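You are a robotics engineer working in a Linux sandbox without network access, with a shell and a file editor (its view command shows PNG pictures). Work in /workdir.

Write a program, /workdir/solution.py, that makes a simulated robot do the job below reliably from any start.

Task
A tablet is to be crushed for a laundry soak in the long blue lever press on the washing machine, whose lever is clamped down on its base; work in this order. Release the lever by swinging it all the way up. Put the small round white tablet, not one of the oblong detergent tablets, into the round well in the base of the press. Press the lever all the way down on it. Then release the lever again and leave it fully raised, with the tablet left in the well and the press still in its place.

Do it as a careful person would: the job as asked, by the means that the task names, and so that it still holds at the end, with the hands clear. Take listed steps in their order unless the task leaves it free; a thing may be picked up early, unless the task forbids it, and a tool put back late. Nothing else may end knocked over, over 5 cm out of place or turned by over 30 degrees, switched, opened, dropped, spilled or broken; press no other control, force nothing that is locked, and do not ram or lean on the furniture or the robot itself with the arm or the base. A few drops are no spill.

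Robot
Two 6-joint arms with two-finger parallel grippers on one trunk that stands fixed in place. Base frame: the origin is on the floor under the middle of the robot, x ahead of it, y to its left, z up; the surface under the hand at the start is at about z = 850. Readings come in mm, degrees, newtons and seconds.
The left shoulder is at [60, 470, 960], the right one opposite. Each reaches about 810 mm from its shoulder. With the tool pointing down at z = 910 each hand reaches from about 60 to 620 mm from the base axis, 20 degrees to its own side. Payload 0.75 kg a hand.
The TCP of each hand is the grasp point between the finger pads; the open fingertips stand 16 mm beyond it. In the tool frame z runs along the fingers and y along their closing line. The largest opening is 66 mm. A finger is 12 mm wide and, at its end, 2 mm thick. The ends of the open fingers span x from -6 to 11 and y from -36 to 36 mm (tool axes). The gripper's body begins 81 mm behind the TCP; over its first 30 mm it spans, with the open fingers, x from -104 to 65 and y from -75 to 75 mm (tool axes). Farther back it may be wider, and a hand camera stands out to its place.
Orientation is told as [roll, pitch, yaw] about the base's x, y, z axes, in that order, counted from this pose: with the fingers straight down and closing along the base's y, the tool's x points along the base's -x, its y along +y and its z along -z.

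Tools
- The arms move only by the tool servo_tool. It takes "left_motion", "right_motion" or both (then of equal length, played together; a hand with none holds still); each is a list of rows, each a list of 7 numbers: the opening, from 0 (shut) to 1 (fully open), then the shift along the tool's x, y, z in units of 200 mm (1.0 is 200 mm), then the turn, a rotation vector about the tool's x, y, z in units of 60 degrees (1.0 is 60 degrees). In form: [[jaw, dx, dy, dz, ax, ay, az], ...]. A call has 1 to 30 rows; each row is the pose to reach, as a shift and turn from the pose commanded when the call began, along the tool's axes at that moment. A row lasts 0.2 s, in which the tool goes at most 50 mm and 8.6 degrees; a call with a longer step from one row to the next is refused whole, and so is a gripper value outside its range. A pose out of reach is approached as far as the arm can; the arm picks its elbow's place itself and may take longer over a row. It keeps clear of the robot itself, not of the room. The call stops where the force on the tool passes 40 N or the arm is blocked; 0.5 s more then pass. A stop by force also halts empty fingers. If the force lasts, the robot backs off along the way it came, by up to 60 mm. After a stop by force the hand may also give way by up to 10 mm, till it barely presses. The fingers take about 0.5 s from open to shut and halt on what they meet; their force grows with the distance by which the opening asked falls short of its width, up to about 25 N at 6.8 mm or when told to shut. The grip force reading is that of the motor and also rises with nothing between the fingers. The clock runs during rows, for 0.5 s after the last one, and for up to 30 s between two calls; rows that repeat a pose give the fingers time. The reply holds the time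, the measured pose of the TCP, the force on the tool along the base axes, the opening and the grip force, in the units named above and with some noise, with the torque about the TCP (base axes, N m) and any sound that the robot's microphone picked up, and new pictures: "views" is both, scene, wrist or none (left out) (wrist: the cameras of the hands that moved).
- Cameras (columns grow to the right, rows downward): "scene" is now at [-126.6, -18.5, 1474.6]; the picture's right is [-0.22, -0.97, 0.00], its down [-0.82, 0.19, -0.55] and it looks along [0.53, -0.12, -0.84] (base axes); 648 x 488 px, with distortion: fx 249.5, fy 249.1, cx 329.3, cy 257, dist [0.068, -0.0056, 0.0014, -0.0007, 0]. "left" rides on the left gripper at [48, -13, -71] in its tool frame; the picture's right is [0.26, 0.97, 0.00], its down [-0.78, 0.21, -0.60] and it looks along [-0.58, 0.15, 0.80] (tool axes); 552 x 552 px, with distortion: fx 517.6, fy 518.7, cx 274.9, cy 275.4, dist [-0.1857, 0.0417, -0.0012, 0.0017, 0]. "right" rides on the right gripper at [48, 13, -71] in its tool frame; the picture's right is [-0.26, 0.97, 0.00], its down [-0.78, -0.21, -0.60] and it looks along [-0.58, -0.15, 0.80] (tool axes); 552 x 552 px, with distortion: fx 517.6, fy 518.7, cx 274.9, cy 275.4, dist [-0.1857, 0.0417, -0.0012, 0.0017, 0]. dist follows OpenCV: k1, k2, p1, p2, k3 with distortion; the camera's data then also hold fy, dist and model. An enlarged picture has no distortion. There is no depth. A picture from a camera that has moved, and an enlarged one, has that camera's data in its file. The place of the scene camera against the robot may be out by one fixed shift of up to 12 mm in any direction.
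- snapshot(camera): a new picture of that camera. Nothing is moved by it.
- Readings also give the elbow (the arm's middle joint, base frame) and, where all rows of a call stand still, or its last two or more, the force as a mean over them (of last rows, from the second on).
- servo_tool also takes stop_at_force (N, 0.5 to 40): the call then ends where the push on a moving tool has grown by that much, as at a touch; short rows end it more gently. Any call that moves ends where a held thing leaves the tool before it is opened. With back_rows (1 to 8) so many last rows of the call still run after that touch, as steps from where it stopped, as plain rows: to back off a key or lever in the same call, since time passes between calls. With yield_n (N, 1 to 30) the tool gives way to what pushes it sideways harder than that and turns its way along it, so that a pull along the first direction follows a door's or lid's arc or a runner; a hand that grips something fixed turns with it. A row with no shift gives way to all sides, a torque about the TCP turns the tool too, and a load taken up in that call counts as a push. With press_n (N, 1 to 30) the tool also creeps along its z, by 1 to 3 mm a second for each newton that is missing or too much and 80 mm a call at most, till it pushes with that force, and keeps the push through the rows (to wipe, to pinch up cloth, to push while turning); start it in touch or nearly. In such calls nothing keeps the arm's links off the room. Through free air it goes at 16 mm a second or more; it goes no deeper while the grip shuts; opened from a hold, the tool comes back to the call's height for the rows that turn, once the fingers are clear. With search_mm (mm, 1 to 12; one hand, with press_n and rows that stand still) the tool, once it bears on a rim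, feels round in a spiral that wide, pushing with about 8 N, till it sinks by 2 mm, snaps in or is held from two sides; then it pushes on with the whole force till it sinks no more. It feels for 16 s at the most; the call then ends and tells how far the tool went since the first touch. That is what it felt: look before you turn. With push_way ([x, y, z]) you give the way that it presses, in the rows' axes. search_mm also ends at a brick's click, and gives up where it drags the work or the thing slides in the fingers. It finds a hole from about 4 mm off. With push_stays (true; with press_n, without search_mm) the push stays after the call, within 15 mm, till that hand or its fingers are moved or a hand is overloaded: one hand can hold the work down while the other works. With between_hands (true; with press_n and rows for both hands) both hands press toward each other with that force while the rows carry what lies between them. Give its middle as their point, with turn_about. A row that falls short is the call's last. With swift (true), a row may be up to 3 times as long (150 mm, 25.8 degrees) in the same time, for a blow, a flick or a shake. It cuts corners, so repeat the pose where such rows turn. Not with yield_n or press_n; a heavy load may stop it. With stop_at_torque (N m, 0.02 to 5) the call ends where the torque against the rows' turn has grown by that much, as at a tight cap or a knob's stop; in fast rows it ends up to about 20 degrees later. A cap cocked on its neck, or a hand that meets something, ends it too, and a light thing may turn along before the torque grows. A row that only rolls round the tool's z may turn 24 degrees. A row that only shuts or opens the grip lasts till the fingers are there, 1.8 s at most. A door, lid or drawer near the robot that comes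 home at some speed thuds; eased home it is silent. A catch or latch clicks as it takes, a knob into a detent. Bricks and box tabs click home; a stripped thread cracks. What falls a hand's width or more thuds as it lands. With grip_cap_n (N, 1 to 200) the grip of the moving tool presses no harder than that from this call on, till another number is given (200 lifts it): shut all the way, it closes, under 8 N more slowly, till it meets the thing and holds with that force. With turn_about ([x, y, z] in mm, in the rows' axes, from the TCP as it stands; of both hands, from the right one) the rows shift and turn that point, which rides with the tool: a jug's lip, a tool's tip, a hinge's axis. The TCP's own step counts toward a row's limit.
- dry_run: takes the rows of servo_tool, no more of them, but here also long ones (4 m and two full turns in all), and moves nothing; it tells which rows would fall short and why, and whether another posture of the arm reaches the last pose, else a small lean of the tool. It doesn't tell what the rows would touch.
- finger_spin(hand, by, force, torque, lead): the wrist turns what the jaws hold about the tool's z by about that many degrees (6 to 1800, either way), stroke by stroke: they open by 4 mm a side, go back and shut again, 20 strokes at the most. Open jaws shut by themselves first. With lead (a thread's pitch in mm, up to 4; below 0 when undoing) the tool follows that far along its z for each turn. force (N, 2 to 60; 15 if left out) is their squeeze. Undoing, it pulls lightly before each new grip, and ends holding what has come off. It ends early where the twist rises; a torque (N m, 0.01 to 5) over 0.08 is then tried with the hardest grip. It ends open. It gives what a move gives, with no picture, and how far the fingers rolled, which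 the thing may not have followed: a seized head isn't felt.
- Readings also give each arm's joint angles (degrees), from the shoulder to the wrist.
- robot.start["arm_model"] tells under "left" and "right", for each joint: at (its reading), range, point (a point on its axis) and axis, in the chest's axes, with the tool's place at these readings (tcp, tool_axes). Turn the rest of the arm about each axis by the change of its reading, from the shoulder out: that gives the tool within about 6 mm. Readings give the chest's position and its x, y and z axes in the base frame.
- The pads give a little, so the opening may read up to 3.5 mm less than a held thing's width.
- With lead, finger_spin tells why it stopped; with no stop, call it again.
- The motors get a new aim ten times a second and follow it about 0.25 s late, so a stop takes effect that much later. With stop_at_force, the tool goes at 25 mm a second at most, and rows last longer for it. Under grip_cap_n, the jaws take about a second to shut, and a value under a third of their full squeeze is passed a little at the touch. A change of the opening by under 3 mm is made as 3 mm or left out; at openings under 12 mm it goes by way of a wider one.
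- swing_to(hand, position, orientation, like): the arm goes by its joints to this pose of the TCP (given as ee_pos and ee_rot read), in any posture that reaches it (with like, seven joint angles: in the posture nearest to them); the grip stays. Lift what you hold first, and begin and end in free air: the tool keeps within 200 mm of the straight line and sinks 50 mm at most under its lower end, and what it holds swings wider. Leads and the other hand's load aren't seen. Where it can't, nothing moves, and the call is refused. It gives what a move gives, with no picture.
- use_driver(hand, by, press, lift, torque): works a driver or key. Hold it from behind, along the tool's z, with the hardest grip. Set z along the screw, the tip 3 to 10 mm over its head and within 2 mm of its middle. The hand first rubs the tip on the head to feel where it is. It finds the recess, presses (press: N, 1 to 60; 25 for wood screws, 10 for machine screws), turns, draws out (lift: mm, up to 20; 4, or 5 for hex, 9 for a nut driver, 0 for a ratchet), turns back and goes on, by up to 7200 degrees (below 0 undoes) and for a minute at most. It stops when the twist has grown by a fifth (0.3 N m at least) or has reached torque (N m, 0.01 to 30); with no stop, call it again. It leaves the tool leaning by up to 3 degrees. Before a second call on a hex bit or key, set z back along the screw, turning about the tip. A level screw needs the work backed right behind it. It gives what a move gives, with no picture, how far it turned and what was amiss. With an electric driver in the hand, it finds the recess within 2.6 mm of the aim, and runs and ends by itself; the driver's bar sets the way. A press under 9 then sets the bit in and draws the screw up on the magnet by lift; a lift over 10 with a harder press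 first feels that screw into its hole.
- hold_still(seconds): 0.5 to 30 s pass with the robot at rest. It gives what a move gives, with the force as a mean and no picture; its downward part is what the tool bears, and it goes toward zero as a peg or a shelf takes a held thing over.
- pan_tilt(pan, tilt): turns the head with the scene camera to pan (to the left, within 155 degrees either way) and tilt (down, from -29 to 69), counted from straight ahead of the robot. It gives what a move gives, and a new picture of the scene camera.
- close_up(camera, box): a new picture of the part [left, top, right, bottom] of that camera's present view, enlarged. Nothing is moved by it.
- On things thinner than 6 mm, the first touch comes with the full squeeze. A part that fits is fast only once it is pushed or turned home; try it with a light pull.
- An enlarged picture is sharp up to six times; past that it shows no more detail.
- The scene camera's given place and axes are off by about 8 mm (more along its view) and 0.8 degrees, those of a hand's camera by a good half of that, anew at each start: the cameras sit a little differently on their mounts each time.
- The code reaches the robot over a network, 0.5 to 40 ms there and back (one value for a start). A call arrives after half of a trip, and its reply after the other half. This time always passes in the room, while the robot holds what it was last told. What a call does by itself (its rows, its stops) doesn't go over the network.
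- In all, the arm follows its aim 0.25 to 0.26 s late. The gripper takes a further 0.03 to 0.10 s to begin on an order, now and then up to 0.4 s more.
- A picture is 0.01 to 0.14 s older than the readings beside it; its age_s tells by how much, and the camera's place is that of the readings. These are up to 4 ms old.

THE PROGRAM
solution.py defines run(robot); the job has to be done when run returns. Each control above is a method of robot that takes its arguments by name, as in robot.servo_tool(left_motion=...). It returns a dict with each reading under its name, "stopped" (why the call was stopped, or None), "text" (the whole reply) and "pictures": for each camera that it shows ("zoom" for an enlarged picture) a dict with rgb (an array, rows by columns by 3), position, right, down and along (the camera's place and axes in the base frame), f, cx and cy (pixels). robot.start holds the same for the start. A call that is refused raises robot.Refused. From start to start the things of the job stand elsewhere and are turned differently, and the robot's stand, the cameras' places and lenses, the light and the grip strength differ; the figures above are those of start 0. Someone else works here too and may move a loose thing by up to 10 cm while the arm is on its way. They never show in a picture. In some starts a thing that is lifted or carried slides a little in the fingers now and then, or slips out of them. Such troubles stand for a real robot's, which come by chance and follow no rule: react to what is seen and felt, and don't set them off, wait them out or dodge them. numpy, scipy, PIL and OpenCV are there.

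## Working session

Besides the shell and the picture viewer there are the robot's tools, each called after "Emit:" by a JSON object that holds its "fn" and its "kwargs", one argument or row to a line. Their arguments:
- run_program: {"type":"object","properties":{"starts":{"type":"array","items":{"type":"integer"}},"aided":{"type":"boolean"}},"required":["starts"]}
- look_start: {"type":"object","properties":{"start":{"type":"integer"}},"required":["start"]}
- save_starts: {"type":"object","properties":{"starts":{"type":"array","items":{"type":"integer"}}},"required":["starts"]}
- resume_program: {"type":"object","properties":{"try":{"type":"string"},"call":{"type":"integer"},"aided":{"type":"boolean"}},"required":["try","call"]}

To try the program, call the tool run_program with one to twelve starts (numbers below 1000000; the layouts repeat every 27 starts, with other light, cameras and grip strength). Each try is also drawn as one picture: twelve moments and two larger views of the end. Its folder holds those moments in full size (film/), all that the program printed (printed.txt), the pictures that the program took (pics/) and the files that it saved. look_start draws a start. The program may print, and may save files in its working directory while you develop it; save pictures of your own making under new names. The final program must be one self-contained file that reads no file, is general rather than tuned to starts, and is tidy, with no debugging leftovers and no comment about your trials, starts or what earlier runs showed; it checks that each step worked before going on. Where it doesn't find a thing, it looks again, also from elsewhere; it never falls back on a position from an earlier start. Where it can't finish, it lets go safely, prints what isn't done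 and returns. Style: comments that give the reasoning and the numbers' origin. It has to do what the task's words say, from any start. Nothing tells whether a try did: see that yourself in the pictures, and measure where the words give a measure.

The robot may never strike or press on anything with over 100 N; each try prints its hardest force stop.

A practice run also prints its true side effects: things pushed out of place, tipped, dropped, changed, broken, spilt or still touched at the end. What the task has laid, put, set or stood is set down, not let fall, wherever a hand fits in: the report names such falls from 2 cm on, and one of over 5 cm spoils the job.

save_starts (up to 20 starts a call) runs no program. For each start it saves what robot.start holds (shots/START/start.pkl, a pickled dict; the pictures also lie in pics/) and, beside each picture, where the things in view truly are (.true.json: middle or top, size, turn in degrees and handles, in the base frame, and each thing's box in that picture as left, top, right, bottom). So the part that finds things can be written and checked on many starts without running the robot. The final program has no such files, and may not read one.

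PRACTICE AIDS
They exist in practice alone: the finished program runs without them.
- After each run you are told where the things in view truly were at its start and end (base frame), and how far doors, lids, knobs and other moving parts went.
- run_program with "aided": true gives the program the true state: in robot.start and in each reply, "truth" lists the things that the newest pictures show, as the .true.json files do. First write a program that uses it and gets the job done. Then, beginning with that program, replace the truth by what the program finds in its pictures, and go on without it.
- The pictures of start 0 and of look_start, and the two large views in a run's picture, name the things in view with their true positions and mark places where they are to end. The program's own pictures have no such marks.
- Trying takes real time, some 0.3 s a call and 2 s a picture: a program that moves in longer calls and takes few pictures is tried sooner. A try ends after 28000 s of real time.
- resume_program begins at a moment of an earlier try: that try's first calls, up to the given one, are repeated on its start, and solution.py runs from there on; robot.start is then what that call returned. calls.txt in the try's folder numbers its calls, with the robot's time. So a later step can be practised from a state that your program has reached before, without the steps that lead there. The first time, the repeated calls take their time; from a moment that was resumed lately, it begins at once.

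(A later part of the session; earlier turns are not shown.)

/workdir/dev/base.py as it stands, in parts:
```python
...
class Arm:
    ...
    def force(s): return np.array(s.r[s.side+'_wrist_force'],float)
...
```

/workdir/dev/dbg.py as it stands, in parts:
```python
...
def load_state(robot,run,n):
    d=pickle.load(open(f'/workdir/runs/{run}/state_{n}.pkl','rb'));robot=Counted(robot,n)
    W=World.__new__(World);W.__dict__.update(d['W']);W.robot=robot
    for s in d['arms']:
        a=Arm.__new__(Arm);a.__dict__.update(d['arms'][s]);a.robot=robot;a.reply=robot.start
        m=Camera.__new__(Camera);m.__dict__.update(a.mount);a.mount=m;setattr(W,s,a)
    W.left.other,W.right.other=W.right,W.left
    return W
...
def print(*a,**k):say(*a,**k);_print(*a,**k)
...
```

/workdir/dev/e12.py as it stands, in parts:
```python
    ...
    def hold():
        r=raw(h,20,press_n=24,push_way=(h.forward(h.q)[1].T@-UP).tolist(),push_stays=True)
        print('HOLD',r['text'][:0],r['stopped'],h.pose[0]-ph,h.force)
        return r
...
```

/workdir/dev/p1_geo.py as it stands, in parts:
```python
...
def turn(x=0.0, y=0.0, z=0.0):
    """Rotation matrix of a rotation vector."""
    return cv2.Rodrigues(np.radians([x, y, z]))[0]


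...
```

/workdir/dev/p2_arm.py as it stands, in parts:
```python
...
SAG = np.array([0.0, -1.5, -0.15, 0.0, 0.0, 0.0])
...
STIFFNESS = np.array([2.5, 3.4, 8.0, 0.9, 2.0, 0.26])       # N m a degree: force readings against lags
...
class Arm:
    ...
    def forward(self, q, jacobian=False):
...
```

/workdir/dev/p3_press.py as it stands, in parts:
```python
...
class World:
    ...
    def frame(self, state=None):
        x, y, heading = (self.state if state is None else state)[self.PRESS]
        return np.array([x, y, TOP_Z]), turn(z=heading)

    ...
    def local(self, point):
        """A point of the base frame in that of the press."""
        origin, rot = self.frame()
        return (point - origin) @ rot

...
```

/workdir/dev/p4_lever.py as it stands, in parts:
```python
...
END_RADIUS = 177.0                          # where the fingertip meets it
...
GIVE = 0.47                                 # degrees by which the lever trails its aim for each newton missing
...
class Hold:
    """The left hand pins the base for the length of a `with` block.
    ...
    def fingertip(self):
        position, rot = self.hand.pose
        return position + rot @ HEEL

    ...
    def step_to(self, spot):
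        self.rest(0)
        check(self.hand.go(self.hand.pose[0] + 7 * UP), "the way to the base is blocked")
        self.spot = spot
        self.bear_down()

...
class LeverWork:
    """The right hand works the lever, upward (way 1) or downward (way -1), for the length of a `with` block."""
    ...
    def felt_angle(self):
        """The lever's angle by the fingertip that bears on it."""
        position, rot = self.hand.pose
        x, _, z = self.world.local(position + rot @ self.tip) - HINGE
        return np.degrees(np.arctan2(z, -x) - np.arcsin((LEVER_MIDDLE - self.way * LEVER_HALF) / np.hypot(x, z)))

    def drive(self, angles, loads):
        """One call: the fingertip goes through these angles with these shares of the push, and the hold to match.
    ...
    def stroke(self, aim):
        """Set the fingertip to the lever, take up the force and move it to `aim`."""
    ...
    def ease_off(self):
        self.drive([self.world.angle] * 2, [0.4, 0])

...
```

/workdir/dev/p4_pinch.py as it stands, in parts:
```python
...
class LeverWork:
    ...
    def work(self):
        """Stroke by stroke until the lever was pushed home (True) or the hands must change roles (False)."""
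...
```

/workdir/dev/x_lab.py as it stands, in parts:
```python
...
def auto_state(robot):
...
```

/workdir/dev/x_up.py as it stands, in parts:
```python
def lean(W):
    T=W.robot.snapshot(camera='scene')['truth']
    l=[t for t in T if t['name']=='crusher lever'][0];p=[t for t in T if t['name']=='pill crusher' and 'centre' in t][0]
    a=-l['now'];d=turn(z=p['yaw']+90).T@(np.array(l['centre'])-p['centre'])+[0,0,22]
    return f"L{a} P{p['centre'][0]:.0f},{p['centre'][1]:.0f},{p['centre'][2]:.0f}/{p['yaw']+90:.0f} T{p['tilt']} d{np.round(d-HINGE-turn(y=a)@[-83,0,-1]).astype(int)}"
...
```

```bash
cd /workdir/dev; cat p6_main.py; cat x_up.py; cat e80.py; cat dbg.py; cat mk.sh final.sh; cat ../lg.sh
```

```text
# ------------------------------------------------------------------ the job

STEPS = ("release the lever", "put the tablet into the well", "press the lever all the way down on it", "release the lever again")
SURE = 1.2                                  # degrees to which the side view tells the lever's angle


def release(world):
    with Hold(world, AT_FRONT) as hold:
        for _ in range(3):
            with LeverWork(hold, 1) as work:
                work.swing(LEVER_TRAVEL + 5)                # aimed past the stop, so that the lever is pushed against it
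            if world.angle > LEVER_TRAVEL + 0.3:            # at its stop, the side view reads 101
                break
            hold.recentre()
        check(world.angle > LEVER_TRAVEL - SURE, "the lever isn't all the way up")
    world.left.park()


def press_down(world):
    """Press the lever all the way down, unless the tablet withstands every press."""
    if world.presses == len(FIRMNESS):
        return
    if PAST_TABLET < world.angle < RUN_UP + 3:              # left there by a slip; the free lever has to be felt first
        release(world)
    with Hold(world, AT_HINGE) as hold, LeverWork(hold, -1) as work:
        if world.angle > PAST_TABLET:
            work.swing(RUN_UP)
            work.crush()
        if world.angle <= PAST_TABLET:
            work.press_home()
    world.left.park()
    say('DOWN',round(world.angle,1),tru(world))
    check(world.angle < SURE or world.presses == len(FIRMNESS), "the lever isn't all the way down")


def do_job(world, done):
    """The steps in their order; each is added to `done` once it has been seen to hold."""
    tablet = TabletWork(world)
    world.left.calibrate()
    world.right.calibrate()
    world.start_over()
    world.set_home()
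    for _ in range(3):
        mark(world)
        world.persist(release, world)
        done.add(STEPS[0])
        mark(world)
        world.persist(tablet.load)
        done.add(STEPS[1])
        mark(world)
        world.persist(press_down, world)
        if world.presses:
            break
        done.clear()                        # the ram met nothing, so the tablet has been moved meanwhile
    else:
        raise Trouble("the ram doesn't meet the tablet")
    if world.angle < SURE:
        done.add(STEPS[2])
    mark(world)
    world.persist(release, world)
    done.add(STEPS[3])
    mark(world)
    if world.persist(tablet.uncrushed) or STEPS[2] not in done:
        done.discard(STEPS[2])
        raise Trouble("the tablet hasn't crumbled, and more force would splinter it")


def run(robot):
    robot=Counted(robot)
    world, done = World(robot), set()
    try:
        do_job(world, done)
        print("Done: the tablet lies crushed in the well, and the lever is fully raised.")
    except (Trouble, Slip, robot.Refused) as trouble:       # each step lets go on its way out
        print(f"Stopped, as {trouble}. Not done: {'; '.join(s for s in STEPS if s not in done) or 'the last look into the well'}.")
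    for arm in (world.right, world.left):
        with suppress(Slip):
            arm.park()
def lean(W):
    T=W.robot.snapshot(camera='scene')['truth']
    l=[t for t in T if t['name']=='crusher lever'][0];p=[t for t in T if t['name']=='pill crusher' and 'centre' in t][0]
    a=-l['now'];d=turn(z=p['yaw']+90).T@(np.array(l['centre'])-p['centre'])+[0,0,22]
    return f"L{a} P{p['centre'][0]:.0f},{p['centre'][1]:.0f},{p['centre'][2]:.0f}/{p['yaw']+90:.0f} T{p['tilt']} d{np.round(d-HINGE-turn(y=a)@[-83,0,-1]).astype(int)}"
def steps(W,hold,work,goal,step=4):
    R,L=W.right,W.left
    ok=work.stroke(W.angle+2);aim=W.angle+2
    while aim<goal and ok:
        aim=min(goal,aim+step)
        ok=work.drive([aim]*2,[1,1]);W.pinning=PIN
        p,r=R.pose
        print(f'{aim:.0f} {W.angle:.1f}',lean(W),'lag',R.command-R.q-SAG,'tip',np.round(W.local(p+r@work.tip)[1],1),'L',L.force.round(),hold.fingertip()[2].round(1))
        if aim-W.angle>6:break
    work.ease_off()
PIN=30
def run(robot):
    W=load_state(robot,*auto_state(robot));W.friction=4300;W.pinning=PIN
    with Hold(W,(-62,21,43,-97)) as hold, LeverWork(hold,1) as work:
        work.stroke(38);work.ease_off();print(lean(W))
        hold.step_to((-76,12,43,-100))
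        steps(W,hold,work,72)
        print(lean(W))
        hold.step_to((-72,2,43,-100))
        steps(W,hold,work,102)


import pickle
from PIL import Image
np.set_printoptions(precision=1,suppress=True,linewidth=200)
CNT=[0];NOTES=[];KEPT=[0]
def note(*a):NOTES.append(a)
_upd=World.update
def _update(self,picture,arm=None,view=None,angle_spread=1.0):
    CNT[0]+=1;NOTES.clear()
    rec=dict(picture=picture,side=arm and arm.side,q=arm and arm.q,width=arm and arm.width,mount=arm and (arm.mount.position,arm.mount.axes),view=view,spread=angle_spread,state=self.state.copy(),cov=self.covariance.copy(),angle=self.angle)
    ok=_upd(self,picture,arm,view,angle_spread)
    q,(cam,ang),edges,fit,z=max(NOTES,key=lambda n:n[0])
    im=cam.picture['rgb'].copy()
    pts=np.vstack([contour(cam.position,press_parts(ang),edges.marks)[0],edges.rim])
    for (u,v),f,e in zip(cam.project(pts),fit,edges.expected):
        if abs(u)<3000 and abs(v)<3000: cv2.circle(im,(round(u),round(v)),2,(0,255,0) if f else (255,0,0) if e else (255,255,0),-1)
    tag=view[0] if view else 'S'
    Image.fromarray(im).save(f'fit_{CNT[0]:02d}_{tag}.jpg',quality=85)
    if q<.65:
        pickle.dump(rec,open(f'look_{CNT[0]:02d}.pkl','wb'))
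        say(f'  {CNT[0]}{tag}{"" if ok else " BAD"} q{q:.2f} z{z@z:.0f} a{ang:.1f} {self.state[:3]}')
    return ok
World.update=_update
def tru(W):
    if 'truth' not in W.robot.start:return ''
    T=W.robot.snapshot(camera='scene')['truth']
    return ' '.join(f"L{t['now']}" if 'now' in t else f"P{t['centre'][0]:.0f},{t['centre'][1]:.0f}/{t['yaw']+90:.0f}{'/T'+str(t['tilt']) if t['tilt'] else ''}" for t in T if t['name'] in('pill crusher','crusher lever') and 'centre' in t)
class Counted:
    def __init__(s,r,n=0): s.__dict__.update(r=r,n=n,start=r.start,Refused=r.Refused)
    def __getattr__(s,k):
        if k.startswith('__'):raise AttributeError(k)
        f=getattr(s.r,k)
        def g(**a):
            out=f(**a);s.n+=1;return out
        return g
def _plain(o):
    d={k:v for k,v in o.__dict__.items() if k not in('robot','left','right','reply','mount','other')}
    if 'mount' in o.__dict__:d['mount']=dict(o.mount.__dict__)
    return d
def mark(W):
    if not isinstance(W.robot,Counted):return
    n=W.robot.n
    pickle.dump(dict(W=_plain(W),arms={a.side:_plain(a) for a in(W.left,W.right)}),open(f'state_{n}.pkl','wb'))
    say(f'[{n}]',end=' ')
def load_state(robot,run,n):
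    d=pickle.load(open(f'/workdir/runs/{run}/state_{n}.pkl','rb'));robot=Counted(robot,n)
    W=World.__new__(World);W.__dict__.update(d['W']);W.robot=robot
    for s in d['arms']:
        a=Arm.__new__(Arm);a.__dict__.update(d['arms'][s]);a.robot=robot;a.reply=robot.start
        m=Camera.__new__(Camera);m.__dict__.update(a.mount);a.mount=m;setattr(W,s,a)
    W.left.other,W.right.other=W.right,W.left
    return W
def keep(camera,*a):
    KEPT[0]+=1;pickle.dump((camera.picture,camera.position,camera.axes,a),open(f'tab_{KEPT[0]:02d}.pkl','wb'));Image.fromarray(camera.picture['rgb']).save(f'tab_{KEPT[0]:02d}.jpg',quality=90)
def trutab(W):
    if 'truth' not in W.robot.start:return ''
    for c in('right','scene'):
        for t in W.robot.snapshot(camera=c)['truth']:
            if t['name']=='tablet':return f"T{t['centre']}/{t['tilt']}"
    return 'T?'
_print=print
def say(*a,**k):
    with open('log.txt','a') as f:_print(*a,file=f,**k)
def print(*a,**k):say(*a,**k);_print(*a,**k)
def heard(a):return ' '.join(l for l in a.reply['text'].split('\n') if 'heard' in l)
#!/bin/bash
cd /workdir/dev; cat "$@" > ../solution.py
#!/bin/bash
cd /workdir/dev; cat p0_head.py p1_geo.py p2_arm.py p3_press.py p4_lever.py p5_tablet.py p6_main.py | grep -v -E '^\s*(say\(|mark\(|note\(|robot=Counted\(robot\))' > ../solution.py
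python - <<'P'
import ast;ast.parse(open('/workdir/solution.py').read())
P
grep -n -E 'say\(|mark\(world|note\(|keep\(|tru\(|trutab|Counted' ../solution.py; wc -l ../solution.py
#!/bin/bash
# compact log: drops the small pressing steps
for d in "$@"; do echo "## $d"; sed 's/  *$//' /workdir/runs/$d/log.txt | awk '{l[NR]=$0} END{for(i=1;i<=NR;i++){ if(l[i]~/^>([0-9]|1[0-9])\./ && l[i+1]~/^>([0-9]|1[0-9])\./) continue; print l[i]}}' | cut -c1-150; done
```

```bash
cd /workdir; cat runs/141_start53/log.txt | cut -c1-260 | tail -70; echo ------; ./lg.sh 138_start53 | tail -60
```

```text
pin [-62.   20.7  13.1]
>38.0 felt 38.39 f4300 H[-0.4 -0.9  0.2] F26,27 L-38.4 P440,52/0 
L38.5 P440,52,872/0 T0 d[1 0 0]
pin [-75.5  10.7  13.1]
>40.4 felt 41.99 f4300 H[ 0.  -0.3 -0. ] F31,27 L-41.7 P441,50/1 
>48.0 felt 49.06 f4300 H[-0.  -0.2  0.4] F37,31 L-48.9 P441,50/1 
48 49.1 L48.9 P441,50,873/1 T0 d[ 0  0 -1] lag [-3.8 -2.9 -0.2 -5.6 -0.2  0.1] tip 5.3 L [15. -2. 28.] 863.5
>52.0 felt 53.34 f4300 H[-0.1 -0.2  0.3] F33,29 L-53.1 P441,50/1 
52 53.3 L53.1 P441,50,873/1 T0 d[ 1 -1 -1] lag [-4.  -2.7  0.1 -5.2 -0.3  0.3] tip 5.0 L [12.  2. 26.] 863.8
>56.0 felt 56.79 f4300 H[-0.9 -0.7 -0.3] F27,32 L-56.5 P441,49/1 
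56 56.8 L56.5 P441,49,873/1 T0 d[ 1  0 -1] lag [-4.4 -2.5  0.  -5.2 -0.3  0.4] tip 6.1 L [17.  0. 27.] 863.5
>60.0 felt 59.61 f4300 H[-0.1 -0.1 -0.1] F25,27 L-59.3 P441,49/1 
60 59.6 L59.3 P441,49,873/1 T0 d[ 0  0 -1] lag [-4.7 -2.3  0.1 -5.3 -0.2  0.6] tip 6.7 L [11.  3. 25.] 863.4
>64.0 felt 62.50 f4300 H[-0.2  0.1 -0.2] F31,29 L-62.2 P441,49/1 
64 62.5 L62.3 P441,49,872/1 T0 d[0 0 0] lag [-5.2 -2.1  0.1 -4.9 -0.6  0.6] tip 7.2 L [12.  4. 26.] 863.2
>68.0 felt 65.00 f4300 H[0.1 0.  0.2] F29,33 L-64.7 P441,49/1/T1 
68 65.0 L64.7 P441,49,873/1 T1 d[ 0  2 -1] lag [-5.8 -1.8 -0.1 -4.5 -0.6  0.8] tip 9.7 L [17.  1. 28.] 863.4
>72.0 felt 65.54 f4300 H[-0.1 -0.1  0.8] F35,36 L-65.1 P441,50/1/T3 
72 65.5 L65.1 P441,50,874/1 T3 d[1 5 0] lag [-7.1 -1.6 -0.  -4.4 -0.6  0.7] tip 17.8 L [19.  2. 30.] 864.2
L65.7 P444,51,872/2 T0 d[ 1 -1  0]
pin [-70.5   1.7  13.4]
>67.5 felt 67.12 f4300 H[ 0.   0.5 -0. ] F27,30 L-66.2 P445,50/2 
>73.1 felt 69.55 f4300 H[ 0.5 -0.3  0.8] F36,34 L-68.7 P445,50/2/T2 
73 69.5 L68.7 P445,50,874/2 T2 d[ 0  3 -1] lag [-6.2 -1.3 -0.4 -3.7 -1.3  1.4] tip 8.8 L [15.  7. 30.] 864.1
>77.1 felt 70.71 f4300 H[ 0.2 -0.3  0.7] F33,35 L-69.8 P445,51/3/T4 
77 70.7 L69.9 P445,51,875/3 T4 d[ 1  6 -1] lag [-7.3 -1.  -0.6 -3.  -1.   0.9] tip 16.9 L [16.  8. 30.] 864.8
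side view 70.6 [ 8.2 -1. ] 3.8 L-70.2 P449,53/3
drag [-8.2  1. ] [-8.9  2.3 -0. ] L-70.2 P440,55/2
------
stopped in row 12 (right hand): the arm was blocked (hand on something outs
>72.0 felt 59.60 f3629 H[2.6 0.4 2. ] F13,2 L-58.8 P447,57/2
stopped in row 6 (right hand): the force on the tool passed its limit at 40
>72.0 felt 66.45 f3629 H[ 2.1 -1.3  2.6] F3,1 L-64.2 P452,55/2
pin [-55.1   1.2   9.3]
stopped in row 12 (right hand): the arm was blocked (hand on something outs
>105.0 felt 83.07 f3629 H[ 3.9 -0.5  5.4] F19,4 L-79.6 P465,58/6
pin [-54.4   0.6   9. ]
>105.0 felt 103.43 f3629 H[-0.7 -1.4 -0.2] F23,28 L-93.4 P476,57/10
side view 95.0 [36.   5.3] 10.5 L-93.7 P476,57/10
drag [-36.   -5.3] [-36.7  -5.3   0.3] L-93.8 P439,51/10
pin [-54.9   1.4   9.1]
>105.0 felt 102.45 f3629 H[1.9 0.2 0. ] F24,29 L-100.0 P451,53/12
side view 100.9 [ 9.4 -1.8] 11.1 L-100.0 P452,51/10
drag [-9.4  1.8] [-9.8  1.5 -0.1] L-100.0 P442,52/10
[123] seek 0.8 [ -21.1 -120.8   16. ]
sight 0.71 [ -35. -119.   29.] 26.0 T[430.0, -67.0, 879.0]/0
approach [(0, (30, -18)), (0, (30, 20)), (0, (30, -40)), (0, (15, -40)), (0, (35, 45)), (0, (15, 45))]
close 0.76 [-1.  0.  3.]
down 4 [0.5 0.7 1.3] [ 2.3  1.8 11.4]
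grip 16.8 9.5 [0.5 0.5 2.1]
carry 16.8 T[432.0, -65.0, 888.0]/1
carry 16.8 T[471.0, 63.0, 882.0]/1
down 4 [1.4 1.2 0.6] [ 7.8 11.9 11.6]
seat 0.69 [31.2  1.3 19. ] T[474.0, 60.0, 869.0]/0 L-100.0 P444,55/9
[162] pin [50.7 28.1 12.6]
>72.0 felt 72.03 f3629 H[-1.1 -0.2 -0.1] F23,26 L-75.5 P434,57/3
>38.0 felt 38.36 f3637 H[-2.8 -1.9 -0.1] F23,23 L-40.3 P431,54/4
>21.0 felt 23.12 f3733 H[-0.3  0.1 -0.4] F23,21 L-24.3 P431,54/4
>24.1 felt 22.68 f4290 H[-0.  -0.  -0.2] F23,20 L-23.9 P431,54/4
>23.1 felt 22.56 f4290 H[ 0.  0. -0.] F23,20 L-23.9 P431,54/4
>22.1 felt 21.83 f4290 H[0.1 0.1 0. ] F23,20 L-23.2 P431,54/4
>21.1 felt 21.25 f4290 H[-0.1 -0.1 -0. ] F22,21 L-22.5 P431,54/4
>20.1 felt 20.38 f4290 H[0. 0. 0.] F23,22 L-21.6 P431,54/4
>14.1 felt 13.93 f4290 H[-0.   0.1 -0.1] F25,22 L-16.6 P430,55/3
free -0.16 4290 T[461.0, 56.0, 869.0]/0
>6.4 felt 7.97 f4290 H[-0.1 -0.   0.1] F28,24 L-10.2 P430,57/2
  extra 1.72 7.97 L-10.2 P430,57/2 T[460.0, 57.0, 869.0]/5
  off L-10.6 P429,58/1 T[-24700.0, 40800.0, -99997.0]/1
pin [51.6 26.5 14.5]
>0.5 felt 0.01 f4290 H[ 0.1  0.  -0.1] F30,23 L0.0 P431,56/-1
side view -0.1 [-10.4   2.4] 0.4 L0.0 P431,56/-1
drag [10.4 -2.4] [ 9.  -2.1  0. ] L0.0 P440,54/-1
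DOWN -0.1 L0.0 P440,54/-1
[328] pin [-43.8  19.8  13.4]
>38.0 felt 38.89 f4290 H[ 0.9 -2.4  4.2] F26,23 L-36.8 P442,50/1/T2
stopped in row 10 (right hand): the force on the tool passed its limit at 4
>72.0 felt 57.84 f4055 H[ 2.5 -2.6  5.1] F22,2 L-57.3 P451,49/1
stopped in row 7 (right hand): the force on the tool passed its limit at 40
>72.0 felt 64.87 f4055 H[ 1.4 -0.8  1.5] F3,2 L-62.1 P457,53/2
pin [-54.5   0.5  13.2]
>105.0 felt 121.57 f4055 H[-10.3  -1.1 -11.9] F5,22 L-81.4 P562,48/5
the hold on the base gave way; looking again
  25s BAD q0.18 z1 a31.5 [566.8  52.    5.8]
  26s BAD q0.18 z0 a31.4 [566.8  52.    5.8]
  28s BAD q0.18 z0 a31.6 [566.8  51.9   5.8]
  29s BAD q0.18 z0 a31.7 [566.8  51.9   5.8]
  31s BAD q0.18 z1 a31.2 [566.9  51.9   5.8]
  32s BAD q0.18 z0 a31.3 [566.9  51.9   5.8]
Stopped, as the press isn't to be seen from the side. Not done: release the lever again.
```

```bash
cd /workdir/dev; cp p4_lever.py p4_v5.py; cat > e81.py <<'E'
def steps2(W,hold,work,end,step=5,side=0.0):
    R,L=W.right,W.left
    base=LeverWork.push
    work.push=lambda a:base(work,a)+[0,side,0]
    ok=work.stroke(W.angle+2)
    for _ in range(12):
        if not ok:break
        aim=min(end,W.angle+step)
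        ok=work.drive([aim]*2,[1,1]);W.pinning=PIN
        p,r=R.pose
        if aim<95:W.friction=np.clip(W.friction+0.5*(aim-work.felt_angle())/GIVE*END_RADIUS,1500,5400)
        print(f'{aim:.0f} {work.felt_angle():.1f} f{W.friction:.0f}',lean(W),'tip',np.round(W.local(p+r@work.tip)[1],1),'R',R.force.round(),'L',L.force.round(),hold.fingertip()[2].round(1),'q4',R.q[4].round())
        if aim==end:break
    work.ease_off()
PIN=30
def run(robot):
    W=load_state(robot,*auto_state(robot));W.friction=4300;W.pinning=PIN
    with Hold(W,(-62,21,43,-97)) as hold, LeverWork(hold,1) as work:
        work.stroke(38);work.ease_off();print(lean(W))
        hold.step_to((-70,12,43,-100))
        steps2(W,hold,work,55)
        hold.step_to((-68,0,43,-100))
        steps2(W,hold,work,78)
        steps2(W,hold,work,105)
E
./mk.sh p1_geo.py p2_arm.py p3_press.py p4_lever.py p5_tablet.py p6_main.py dbg.py h55.py x_pulse.py x_lab.py x_up.py e81.py
```

```text
(no output)
```

Emit:
{"fn": "resume_program", "kwargs": {
  "try": "138_start53",
  "call": 328,
  "aided": true
}}

```text
start 53: the program ran to its end; ended at 472 s after 95 calls; force stops 2, the hardest at 40 N; side effects: none; picture: runs/142_start53/film.png
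truly, at the start (base frame, mm): crusher lever middle [437.0, 53.0, 885.0], turned to 0.0 degrees (shut -100.0, open 0.0); tablet middle [430.0, -67.0, 879.0], turned 90.0 degrees; pill crusher top [470.0, 53.0, 863.0], turned -90.0 degrees; button middle [450.0, 153.0, 852.0], turned 90.0 degrees; pill crusher middle [440.0, 53.0, 872.0], turned -90.0 degrees; sponge middle [500.0, -280.0, 866.0]; cleaning cloth middle [468.0, 402.0, 853.0], its own corners [[579.0, 288.0, 854.0], [584.0, 505.0, 853.0], [364.0, 512.0, 854.0], [359.0, 294.0, 853.0]], 100% lying open; washing machine soap drawer middle [390.0, 116.0, 770.0], slid to 0.0 (shut 0.0, open 200.0); tumble dryer start button middle [287.0, 305.0, 760.0], slid to -0.0 (shut 0.0, open 2.0); dosing cup middle [600.0, 193.0, 880.0], turned 90.0 degrees; gall soap bar middle [430.0, -67.0, 863.0], turned 90.0 degrees; washing machine start button middle [307.0, -325.0, 760.0], slid to -0.0 (shut 0.0, open 2.0); bottle cap middle [700.0, 73.0, 1063.0], turned -90.0 degrees; tumble dryer power button middle [287.0, 410.0, 760.0], slid to -0.0 (shut 0.0, open 2.0)
truly, at the end (base frame, mm): crusher lever middle [486.0, 53.0, 960.0], turned to -64.6 degrees (shut -100.0, open 0.0); pill crusher top [472.0, 53.0, 863.0], turned -90.0 degrees; button middle [450.0, 153.0, 852.0], turned 90.0 degrees; gall soap bar middle [431.0, -65.0, 863.0], turned 90.0 degrees; pill crusher middle [442.0, 53.0, 872.0], turned -90.0 degrees; cleaning cloth middle [468.0, 402.0, 853.0], its own corners [[579.0, 288.0, 854.0], [584.0, 505.0, 853.0], [364.0, 512.0, 854.0], [359.0, 294.0, 853.0]], 100% lying open; washing machine soap drawer middle [390.0, 116.0, 770.0], slid to 0.0 (shut 0.0, open 200.0); dosing cup middle [600.0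, 193.0, 880.0], turned 90.0 degrees; sponge middle [500.0, -280.0, 866.0]; washing machine program dial middle [299.0, -65.0, 776.0], turned to -0.0 degrees (shut 0.0, open 315.0); laundry liquid bottle middle [700.0, 73.0, 959.0], turned -90.0 degrees; bottle cap middle [700.0, 73.0, 1063.0], turned -90.0 degrees; tablet tub middle [720.0, -147.0, 872.0], turned 90.0 degrees; face cloth middle [728.0, 402.0, 853.0], its own corners [[827.0, 298.0, 853.0], [833.0, 496.0, 854.0], [634.0, 502.0, 854.0], [628.0, 305.0, 854.0]], 100% lying open; detergent tablet middle [741.0, -117.0, 861.0], turned 96.0 degrees; detergent tablet middle [741.0, -177.0, 861.0], turned 90.0 degrees
truly, parts that move: crusher lever turns from -100 (shut) to 0 (open) degrees: 0 at the start, -65 to 0 on the way, -64.6 at the end; washing machine soap drawer slides from 0 (shut) to 200 (open) mm: 0 at the start, 0 to 0 on the way, 0 at the end; tumble dryer start button slides from 0 (shut) to 2 (open) mm: -0 at the start, -0 to -0 on the way, -0 at the end; washing machine start button slides from 0 (shut) to 2 (open) mm: -0 at the start, -0 to -0 on the way, -0 at the end; tumble dryer power button slides from 0 (shut) to 2 (open) mm: -0 at the start, -0 to -0 on the way, -0 at the end; washing machine program dial turns from 0 (shut) to 315 (open) degrees: -0 at the start, -0 to -0 on the way, -0 at the end; spray bottle trigger turns from 0 (shut) to 20 (open) degrees: -0 at the start, -0 to -0 on the way, -0 at the end; washer tap turns from 0 (shut) to 90 (open) degrees: 90 at the start, 90 to 90 on the way, 90 at the end
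L38.8 P440,52,872/0 T0 d[0 0 0]
47 47.4 f4180 L47.6 P442,51,872/1 T0 d[0 0 0] tip 3.9 R [-18.   3. -18.] L [10.  4. 26.] 863.2 q4 75.0
52 53.2 f4026 L53.3 P442,51,872/1 T0 d[ 0 -1  0] tip 4.3 R [-17.  14. -12.] L [14.  4. 27.] 863.2 q4 73.0
55 54.4 f4131 L54.7 P442,51,872/1 T0 d[ 1 -1  0] tip 4.1 R [ 0. -1. -0.] L [0. 1. 9.] 863.2 q4 73.0
61 58.6 f4637 L58.4 P444,47,872/2 T0 d[1 1 0] tip 11.5 R [-21.  24.  -6.] L [13.  6. 32.] 863.2 q4 73.0
64 60.0 f5298 L59.9 P444,47,872/2 T0 d[1 1 0] tip 11.6 R [-34.  -9. -14.] L [ 9. 11. 29.] 863.2 q4 72.0
65 62.3 f5400 L62.2 P445,47,872/2 T0 d[0 1 0] tip 12.1 R [-32.   4. -13.] L [14.  8. 29.] 863.2 q4 71.0
67 63.9 f5400 L63.7 P446,47,872/2 T0 d[1 0 0] tip 11.6 R [ -6. -18.  -4.] L [ 0. -1.  9.] 863.3 q4 70.0
```

```bash
cd /workdir/dev; cat /workdir/runs/142_start53/log.txt | cut -c1-200; cat >> x_up.py <<'E'
def forces(W,work):
    """Force on the lever from the joints' lags: by all joints, and by the light ones alone; as tangent, lateral, inward."""
    R=work.hand;_,rot,jac=R.forward(R.q+R.offset,jacobian=True)
    J=(np.degrees(jac[:3]).T+np.cross(jac[3:].T,rot@work.tip))/1000
    lag=R.command-R.q-SAG
    tau=(lag-work.lag)*STIFFNESS
    F=np.linalg.lstsq(J[[0,3,4,5]],tau[[0,3,4,5]],rcond=None)[0]
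    B=W.frame()[1]@turn(y=W.angle)
    return f"F{(F@B)[::-1].round()} res{((tau-J@F)/STIFFNESS).round(1)} sv{np.linalg.svd(J[[0,3,4,5]])[1].round(2).tolist()} dq{(R.q-work.aimed).round(1)}"
E
sed -i "s/'R',R.force.round(),'L',L.force.round(),hold.fingertip()\[2\].round(1),'q4',R.q\[4\].round())/'R',np.linalg.norm(R.force).round(),forces(W,work),'' if ok else 'STOP')/" e81.py
./mk.sh p1_geo.py p2_arm.py p3_press.py p4_lever.py p5_tablet.py p6_main.py dbg.py h55.py x_pulse.py x_lab.py x_up.py e81.py
```

```text
pin [-61.   20.3  13.3]
>38.0 felt 38.67 f4300 H[-0.6 -1.1 -0.1] F30,27 L-38.7 P440,52/0 
L38.8 P440,52,872/0 T0 d[0 0 0]
pin [-69.6  11.7  13.2]
>40.7 felt 41.73 f4300 H[ 1.4  0.6 -0.2] F26,28 L-41.6 P442,51/1 
>46.7 felt 47.37 f4300 H[-0.  -0.1  0.1] F26,28 L-47.5 P442,51/1 
47 47.4 f4180 L47.6 P442,51,872/1 T0 d[0 0 0] tip 3.9 R [-18.   3. -18.] L [10.  4. 26.] 863.2 q4 75.0
>52.4 felt 53.19 f4180 H[ 0. -0. -0.] F25,30 L-53.3 P442,51/1 
52 53.2 f4026 L53.3 P442,51,872/1 T0 d[ 0 -1  0] tip 4.3 R [-17.  14. -12.] L [14.  4. 27.] 863.2 q4 73.0
stopped in row 2 (right hand): the force on the tool passed its limit at 40
>55.0 felt 54.49 f4026 H[ 0.1 -0.2  0.1] F2,5 L-54.7 P442,51/1 
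55 54.4 f4131 L54.7 P442,51,872/1 T0 d[ 1 -1  0] tip 4.1 R [ 0. -1. -0.] L [0. 1. 9.] 863.2 q4 73.0
pin [-66.5  -1.6  13.2]
>56.5 felt 56.24 f4131 H[1.  0.7 0. ] F25,30 L-56.0 P444,47/2 
>61.2 felt 58.55 f4131 H[ 0.1  0.  -0. ] F33,35 L-58.4 P444,47/2 
61 58.6 f4637 L58.4 P444,47,872/2 T0 d[1 1 0] tip 11.5 R [-21.  24.  -6.] L [13.  6. 32.] 863.2 q4 73.0
>63.6 felt 60.04 f4637 H[-0.1  0.1 -0. ] F38,32 L-59.9 P444,47/2 
64 60.0 f5298 L59.9 P444,47,872/2 T0 d[1 1 0] tip 11.6 R [-34.  -9. -14.] L [ 9. 11. 29.] 863.2 q4 72.0
>65.0 felt 62.26 f5298 H[-0.  -0.1  0. ] F35,34 L-62.2 P445,47/2 
65 62.3 f5400 L62.2 P445,47,872/2 T0 d[0 1 0] tip 12.1 R [-32.   4. -13.] L [14.  8. 29.] 863.2 q4 71.0
stopped in row 2 (right hand): the arm was blocked (hand on something outsi
>67.3 felt 63.90 f5400 H[ 0.1 -0.1  0.2] F21,1 L-63.7 P446,47/2 
67 63.9 f5400 L63.7 P446,47,872/2 T0 d[1 0 0] tip 11.6 R [ -6. -18.  -4.] L [ 0. -1.  9.] 863.3 q4 70.0
stopped in row 4 (right hand): the force on the tool passed its limit at 40
>65.9 felt 65.32 f5400 H[ 0.4 -0.1  0.2] F21,5 L-65.0 P447,47/2 
side view 65.1 [ 6.6 -7.1] 3.4 L-64.8 P447,47/2
drag [-6.6  7.1] [-5.1  7.8  0.1] L-64.7 P442,52/0
```

Emit:
{"fn": "resume_program", "kwargs": {
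  "try": "138_start53",
  "call": 328,
  "aided": true
}}

```text
start 53: the program ran to its end; ended at 472 s after 94 calls; force stops 1, the hardest at 40 N; side effects: none; picture: runs/143_start53/film.png
truly, at the start (base frame, mm): crusher lever middle [437.0, 53.0, 885.0], turned to 0.0 degrees (shut -100.0, open 0.0); tablet middle [430.0, -67.0, 879.0], turned 90.0 degrees; pill crusher top [470.0, 53.0, 863.0], turned -90.0 degrees; button middle [450.0, 153.0, 852.0], turned 90.0 degrees; pill crusher middle [440.0, 53.0, 872.0], turned -90.0 degrees; sponge middle [500.0, -280.0, 866.0]; cleaning cloth middle [468.0, 402.0, 853.0], its own corners [[579.0, 288.0, 854.0], [584.0, 505.0, 853.0], [364.0, 512.0, 854.0], [359.0, 294.0, 853.0]], 100% lying open; washing machine soap drawer middle [390.0, 116.0, 770.0], slid to 0.0 (shut 0.0, open 200.0); tumble dryer start button middle [287.0, 305.0, 760.0], slid to -0.0 (shut 0.0, open 2.0); dosing cup middle [600.0, 193.0, 880.0], turned 90.0 degrees; gall soap bar middle [430.0, -67.0, 863.0], turned 90.0 degrees; washing machine start button middle [307.0, -325.0, 760.0], slid to -0.0 (shut 0.0, open 2.0); bottle cap middle [700.0, 73.0, 1063.0], turned -90.0 degrees; tumble dryer power button middle [287.0, 410.0, 760.0], slid to -0.0 (shut 0.0, open 2.0)
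truly, at the end (base frame, mm): crusher lever middle [490.0, 54.0, 963.0], turned to -68.9 degrees (shut -100.0, open 0.0); pill crusher top [471.0, 54.0, 863.0], turned -89.0 degrees; button middle [450.0, 153.0, 852.0], turned 90.0 degrees; gall soap bar middle [431.0, -65.0, 863.0], turned 90.0 degrees; pill crusher middle [441.0, 54.0, 872.0], turned -89.0 degrees; cleaning cloth middle [468.0, 402.0, 853.0], its own corners [[579.0, 288.0, 854.0], [584.0, 505.0, 853.0], [364.0, 512.0, 854.0], [359.0, 294.0, 853.0]], 100% lying open; dosing cup middle [600.0, 193.0, 880.0], turned 90.0 degrees; washing machine soap drawer middle [390.0, 116.0, 770.0], slid to 0.0 (shut 0.0, open 200.0); sponge middle [500.0, -280.0, 866.0]; washing machine program dial middle [299.0, -65.0, 776.0], turned to -0.0 degrees (shut 0.0, open 315.0); laundry liquid bottle middle [700.0, 73.0, 959.0], turned -90.0 degrees; bottle cap middle [700.0, 73.0, 1063.0], turned -90.0 degrees; tablet tub middle [720.0, -147.0, 872.0], turned 90.0 degrees; face cloth middle [728.0, 402.0, 853.0], its own corners [[827.0, 298.0, 853.0], [833.0, 496.0, 854.0], [634.0, 502.0, 854.0], [628.0, 305.0, 854.0]], 100% lying open; detergent tablet middle [741.0, -117.0, 861.0], turned 96.0 degrees; detergent tablet middle [741.0, -177.0, 861.0], turned 90.0 degrees
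truly, parts that move: crusher lever turns from -100 (shut) to 0 (open) degrees: 0 at the start, -69.2 to 0 on the way, -68.9 at the end; washing machine soap drawer slides from 0 (shut) to 200 (open) mm: 0 at the start, 0 to 0 on the way, 0 at the end; tumble dryer start button slides from 0 (shut) to 2 (open) mm: -0 at the start, -0 to -0 on the way, -0 at the end; washing machine start button slides from 0 (shut) to 2 (open) mm: -0 at the start, -0 to -0 on the way, -0 at the end; tumble dryer power button slides from 0 (shut) to 2 (open) mm: -0 at the start, -0 to -0 on the way, -0 at the end; washing machine program dial turns from 0 (shut) to 315 (open) degrees: -0 at the start, -0 to -0 on the way, -0 at the end; spray bottle trigger turns from 0 (shut) to 20 (open) degrees: -0 at the start, -0 to -0 on the way, -0 at the end; washer tap turns from 0 (shut) to 90 (open) degrees: 90 at the start, 90 to 90 on the way, 90 at the end
L38.6 P439,52,872/0 T0 d[0 0 0]
47 46.8 f4297 L46.6 P441,49,872/1 T0 d[1 1 0] tip 3.9 R 29.0 F[22.  0.  3.] res[ 0.  -0.7 -0.6 -0.   0.   0. ] sv[0.65, 0.21, 0.16] dq[-0.   0.1  0.5 -0.8 -0.  -0. ] 
52 51.3 f4386 L51.1 P441,49,872/1 T0 d[1 1 0] tip 4.5 R 37.0 F[24.  1.  2.] res[ 0.  -0.5 -0.4 -0.   0.   0.1] sv[0.65, 0.21, 0.16] dq[ 0.1  0.1  0.3 -0.3  0.1 -0.2] 
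55 54.0 f4584 L53.7 P441,49,872/1 T0 d[1 0 0] tip 4.8 R 37.0 F[27.  3.  2.] res[ 0.  -0.2 -0.1 -0.   0.   0.3] sv[0.65, 0.21, 0.16] dq[ 0.2  0.2  0.1  0.2  0.3 -0.6] 
61 58.9 f5010 L58.8 P443,48,872/2 T0 d[0 0 0] tip 10.1 R 35.0 F[31.  6.  9.] res[ 0.  -1.3  0.3 -0.   0.   0. ] sv[0.67, 0.21, 0.16] dq[ 1.   0.3 -0.4 -0.4  0.5 -0.6] 
64 61.8 f5400 L61.7 P443,48,872/2 T0 d[0 0 0] tip 10.2 R 32.0 F[33.  5.  9.] res[ 0.  -1.3  0.2 -0.   0.   0.1] sv[0.67, 0.2, 0.16] dq[ 1.   0.2 -0.4 -0.5  0.5 -0.7] 
67 64.8 f5400 L64.9 P443,48,872/2 T0 d[ 0 -1  0] tip 11.0 R 34.0 F[35.  4.  9.] res[ 0.  -1.5  0.3 -0.   0.   0.1] sv[0.68, 0.2, 0.16] dq[ 1.   0.3 -0.5 -0.8  0.3 -0.6] 
70 66.6 f5400 L66.5 P445,49,872/2 T0 d[ 1 -1  0] tip 11.1 R 16.0 F[-3. -3. -1.] res[ 0.   0.1 -0.  -0.   0.   0.2] sv[0.68, 0.2, 0.16] dq[ 1.3  0.   0.5 -1.4  0.4 -0.4] STOP
```

```bash
cd /workdir/runs/143_start53; ls film | head -20; tail -30 calls.txt | cut -c1-120; sed -n 1,12p /workdir/dev/t_pin.py
```

```text
00_379s.png
01_402s.png
02_415s.png
03_427s.png
04_428s.png
05_429s.png
06_443s.png
07_444s.png
08_445s.png
09_447s.png
10_464s.png
11_472s.png
393 444.0 s snapshot
394 444.1 s snapshot
395 445.0 s servo_tool
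396 445.1 s snapshot
397 445.1 s snapshot
398 446.3 s servo_tool
399 446.3 s snapshot
400 447.3 s servo_tool
401 447.3 s snapshot
402 448.4 s servo_tool
403 449.3 s servo_tool
404 450.2 s servo_tool
405 451.2 s servo_tool
406 452.1 s servo_tool
407 453.5 s servo_tool
408 453.6 s snapshot
409 454.5 s servo_tool
410 455.5 s servo_tool
411 456.6 s servo_tool
412 458.1 s servo_tool
413 462.1 s servo_tool
414 462.9 s servo_tool
415 464.3 s snapshot
416 465.7 s servo_tool
417 466.6 s servo_tool
418 466.6 s snapshot
419 467.6 s servo_tool
420 468.5 s servo_tool
421 470.1 s servo_tool
422 472.0 s servo_tool
exec(open('/workdir/dev/fake.py').read())
# clearance between the hands for a pin place during one upward stroke
def one(c,spot,a0,a1):
    W=setup(c[:2],c[2]);W.angle=a0;TAG[0]='stroke'
    h=Hold(W,spot);L,R=W.left,W.right
    try:
        L.q=L.command=L.posture_for(*h.pose());L.opening=0;h.pinned=L.q
        w=LeverWork(h,1);R.q=R.command=R.posture_for(*w.stance(25));LOG.clear()
        w.stroke(a1)
    except Slip as e:return -1,'',0
    r=report(41);k=lambda n:r.get(('stroke',n),(40,''))
    return k('hands')[0],k('hands')[1],min(k('l-rtable')[0],k('l-top')[0],k('l-limit')[0])
```

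View /workdir/runs/143_start53/film.png

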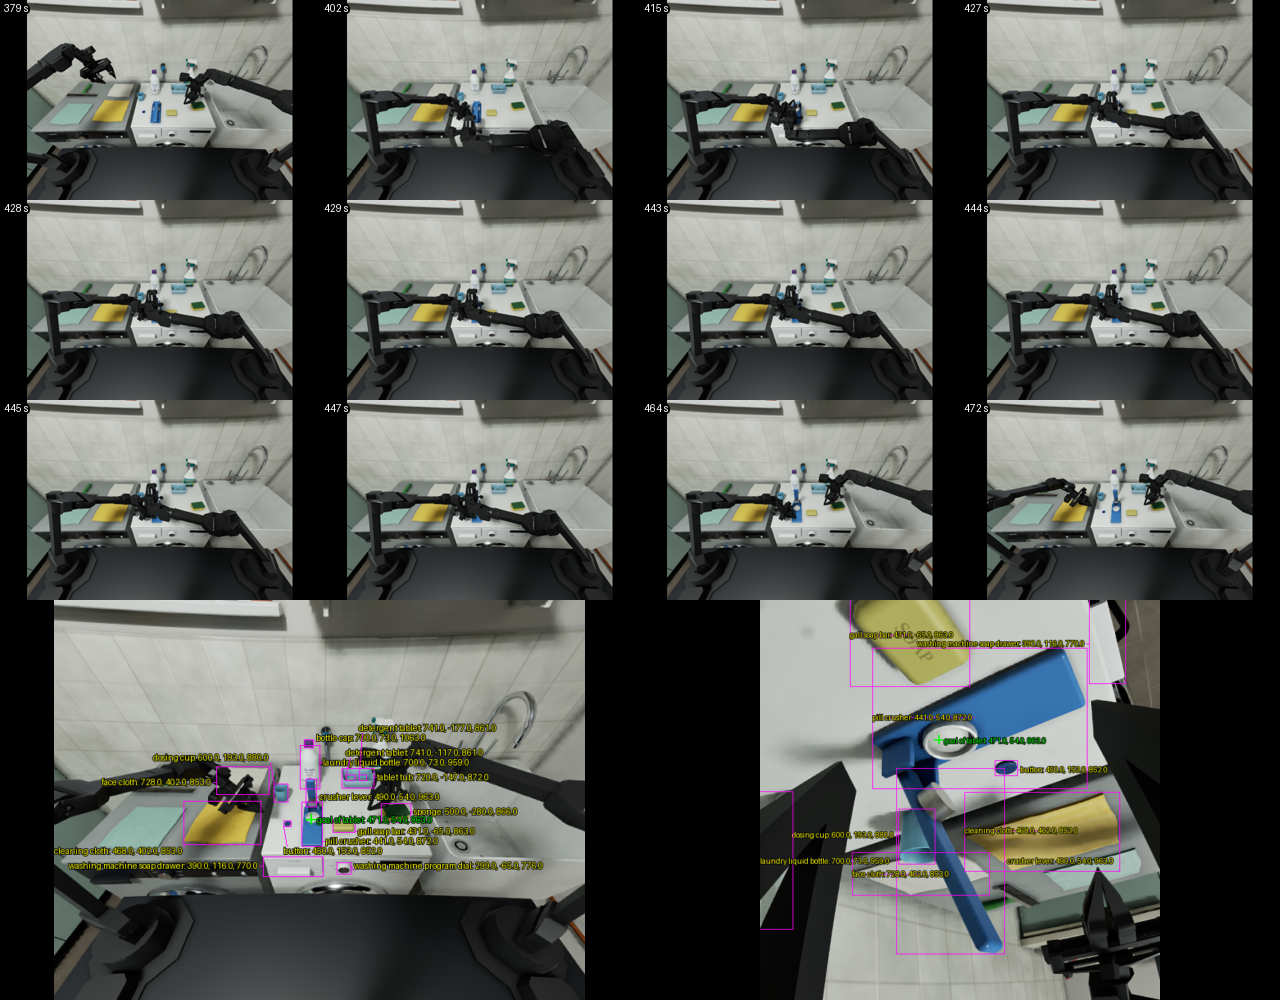

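```bash
cd /workdir/runs; for s in 47 48 49 50 51 52 54; do echo "## $s"; grep -E '^(>(38|72|105|21)\.0|stopped|\[)' 138_start$s/log.txt | sed -E 's/^\[[0-9]+\].*/--/; s/stopped in row ([0-9]+) \((.)[a-z]+ hand\): the (.).*/STOP\2\3/; s/ felt / /; s/ H\[[^]]*\]//; s/ P.*//; s/\.0 / /' | tr '\n' '|' | cut -c1-620; echo; done
```

```text
## 47
--|>38 36.63 f3000 F20,27 L-36.7|>72 70.89 f3361 F23,29 L-71.3|>105 101.43 f3653 F37,32 L-100.0|--|--|>72 71.11 f3653 F19,32 L-71.9|>38 38.06 f3419 F25,30 L-38.0|>21 22.55 f3436 F20,29 L-22.0|--|>38 38.87 f3843 F27,28 L-38.7|>72 70.52 f3613 F25,29 L-70.9|>105 101.74 f4004 F32,31 L-100.0|--|

## 48
--|>38 36.41 f3000 F21,28 L-36.5|>72 65.72 f3420 F28,31 L-65.6|STOPrf|>105 81.75 f4300 F2,5 L-83.5|>105 107.61 f4300 F24,28 L-100.0|--|--|>72 67.07 f4300 F22,28 L-70.2|>38 40.17 f3001 F23,27 L-41.9|>21 22.60 f3574 F22,25 L-23.0|--|>38 38.28 f3996 F25,25 L-37.9|>72 73.56 f3921 F27,31 L-69.8|>105 102.45 f3508 F36,26 L-94.4|>105 101.28 f3508 F29,30 L-98.5|>105 103.11 f3508 F35,27 L-100.0|--|

## 49
--|>38 37.08 f3000 F23,28 L-37.4|>72 70.77 f3241 F23,31 L-71.8|>105 101.15 f3566 F28,31 L-100.0|--|--|>72 70.88 f3566 F29,34 L-71.6|>38 37.40 f3270 F18,31 L-37.1|>21 22.23 f3112 F17,28 L-21.2|--|>38 38.26 f3437 F22,28 L-38.3|>72 71.19 f3369 F22,29 L-71.9|>105 101.29 f3581 F27,33 L-100.0|--|

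## 50
--|>38 37.56 f3000 F27,29 L-37.6|>72 71.68 f3115 F25,26 L-72.5|>105 100.83 f3199 F30,30 L-100.0|--|--|>72 69.40 f3199 F14,31 L-70.3|>38 37.88 f2513 F21,27 L-38.2|>21 22.38 f2481 F13,29 L-22.3|--|>38 37.02 f2845 F17,28 L-37.0|>72 70.97 f3103 F27,30 L-72.0|>105 101.03 f3375 F24,30 L-100.0|--|

## 51
--|>38 36.75 f3000 F23,27 L-36.5|>72 70.43 f3328 F26,26 L-70.0|STOPrf|>105 71.12 f3743 F4,4 L-71.7|STOPrf|>105 73.29 f3743 F13,5 L-74.4|>105 100.72 f3743 F33,31 L-100.0|--|--|>72 70.97 f3743 F24,25 L-71.9|>38 38.07 f3471 F21,24 L-37.9|>21 22.71 f3489 F22,24 L-22.0|--|>38 38.86 f3939 F24,28 L-38.1|>72 68.72 f3714 F34,27 L-68.0|STOPrf|>105 86.69 f4300 F12,4 L-88.2|>105 104.07 f4300 F29,28 L-100.0|--|

## 52
--|>38 36.76 f3000 F20,27 L-36.8|STOPrf|>72 61.10 f3327 F19,1 L-60.7|>72 70.20 f3327 F26,31 L-69.1|STOPrf|>105 77.60 f3802 F24,1 L-78.4|>105 104.44 f3802 F27,26 L-96.0|>105 105.66 f3802 F21,28 L-100.0|--|--|>72 71.55 f3802 F29,26 L-72.8|>38 37.14 f3683 F25,26 L-38.2|>21 22.39 f3455 F20,25 L-23.0|--|>38 37.99 f3822 F28,26 L-37.6|>72 66.74 f3824 F32,27 L-65.8|STOPrf|>105 94.55 f4300 F11,7 L-88.3|>105 121.28 f4300 F6,26 L-93.0|>105 102.19 f4300 F34,25 L-98.2|>105 102.83 f4300 F27,25 L-100.0|--|

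## 54
--|>38 36.44 f3000 F22,30 L-36.3|>72 70.12 f3412 F30,32 L-70.2|>105 101.76 f3908 F32,31 L-100.0|--|--|>72 70.81 f3908 F27,32 L-71.5|>38 37.90 f3595 F20,29 L-37.8|>21 22.16 f3570 F20,27 L-21.5|--|>38 38.60 f3876 F28,28 L-38.3|>72 70.84 f3718 F25,28 L-71.3|>105 101.89 f4024 F38,30 L-100.0|--|
```

```bash
cd /workdir/runs; for s in 47 48 49 50 51 52 53 54; do echo "## $s $(grep -m1 -oE 'P[0-9]+,-?[0-9]+/-?[0-9]+' 138_start$s/log.txt)"; done; for s in 48 52; do echo "## $s"; grep -E '^(>(38|72|105)\.0|stopped|pin|side|drag)' 138_start$s/log.txt | tail -19 | cut -c1-100; done
```

```text
## 47 P409,0/0
## 48 P401,50/0
## 49 P440,-14/0
## 50 P462,50/0
## 51 P383,0/0
## 52 P440,53/0
## 53 P440,53/0
## 54 P399,0/0
## 48
>38.0 felt 40.17 f3001 H[-1.  -0.5 -0.3] F23,27 L-41.9 P398,48/2 
pin [50.8 27.9 12.8]
pin [50.2 28.2 10.4]
side view 0.0 [-4.2 -3.2] 1.1 L0.0 P398,47/1
drag [4.2 3.2] [3.9 3.  0. ] L0.0 P402,50/1
>38.0 felt 38.28 f3996 H[-0.8 -0.9  0.1] F25,25 L-37.9 P403,48/3 
>72.0 felt 73.56 f3921 H[-3.5 -2.5  0.2] F27,31 L-69.8 P413,47/6 
pin [-54.6   1.6  11.5]
>105.0 felt 102.45 f3508 H[-2.1 -0.4 -0.4] F36,26 L-94.4 P425,48/7 
side view 95.7 [24.3 -4.7] 5.0 L-94.6 P427,45/5
drag [-24.3   4.7] [-24.8   5.5   0.5] L-94.6 P402,49/4
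pin [-54.4   1.5  11.5]
>105.0 felt 101.28 f3508 H[ 2.3  1.3 -0.2] F29,30 L-98.5 P415,53/6 
side view 100.1 [13.3  2.3] 5.6 L-99.0 P416,52/6
drag [-13.3  -2.3] [-14.1  -1.    0.1] L-99.1 P402,51/6
pin [-53.9   1.9  11.5]
>105.0 felt 103.11 f3508 H[ 0.6  1.5 -0.1] F35,27 L-100.0 P414,55/7 
side view 100.9 [12.6  3.3] 5.1 L-100.0 P415,53/5
drag [-12.6  -3.3] [-13.4  -2.7   0. ] L-100.0 P402,51/5
## 52
side view -0.0 [ 0.8 -1.2] 4.7 L0.0 P445,51/4
>38.0 felt 37.99 f3822 H[ 0.2 -1.3  0.8] F28,26 L-37.6 P446,49/6 
>72.0 felt 66.74 f3824 H[ 2.4 -1.6  3.1] F32,27 L-65.8 P449,50/7/T2 
pin [-54.6   1.5  12.7]
stopped in row 11 (right hand): the force on the tool passed its limit at 4
>105.0 felt 94.55 f4300 H[-6.  -4.  -0.2] F11,7 L-88.3 P472,47/10 
pin [-52.7   1.7  12.6]
>105.0 felt 121.28 f4300 H[-15.   -7.6  -0.2] F6,26 L-93.0 P463,39/12 
side view 93.3 [ 22.7 -12.6] 11.6 L-93.0 P462,40/11
pin [-45.   20.8  11. ]
drag [-22.5  12.5] [-23.6  14.2   0.2] L-92.8 P438,52/9
pin [-54.3   1.7  11.1]
>105.0 felt 102.19 f4300 H[-1.3 -0.3 -0.2] F34,25 L-98.2 P453,58/11 
side view 99.2 [12.6  2.9] 8.4 L-98.5 P456,54/8
drag [-12.6  -2.9] [-14.9  -0.6   0.1] L-99.0 P441,53/7
pin [-56.    1.7  11. ]
>105.0 felt 102.83 f4300 H[-1.4 -0.6 -0.2] F27,25 L-100.0 P453,59/10 
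side view 100.8 [12.3  4.1] 8.4 L-100.0 P455,55/8
drag [-12.3  -4.1] [-14.   -3.7  -0.1] L-100.0 P441,52/8
```

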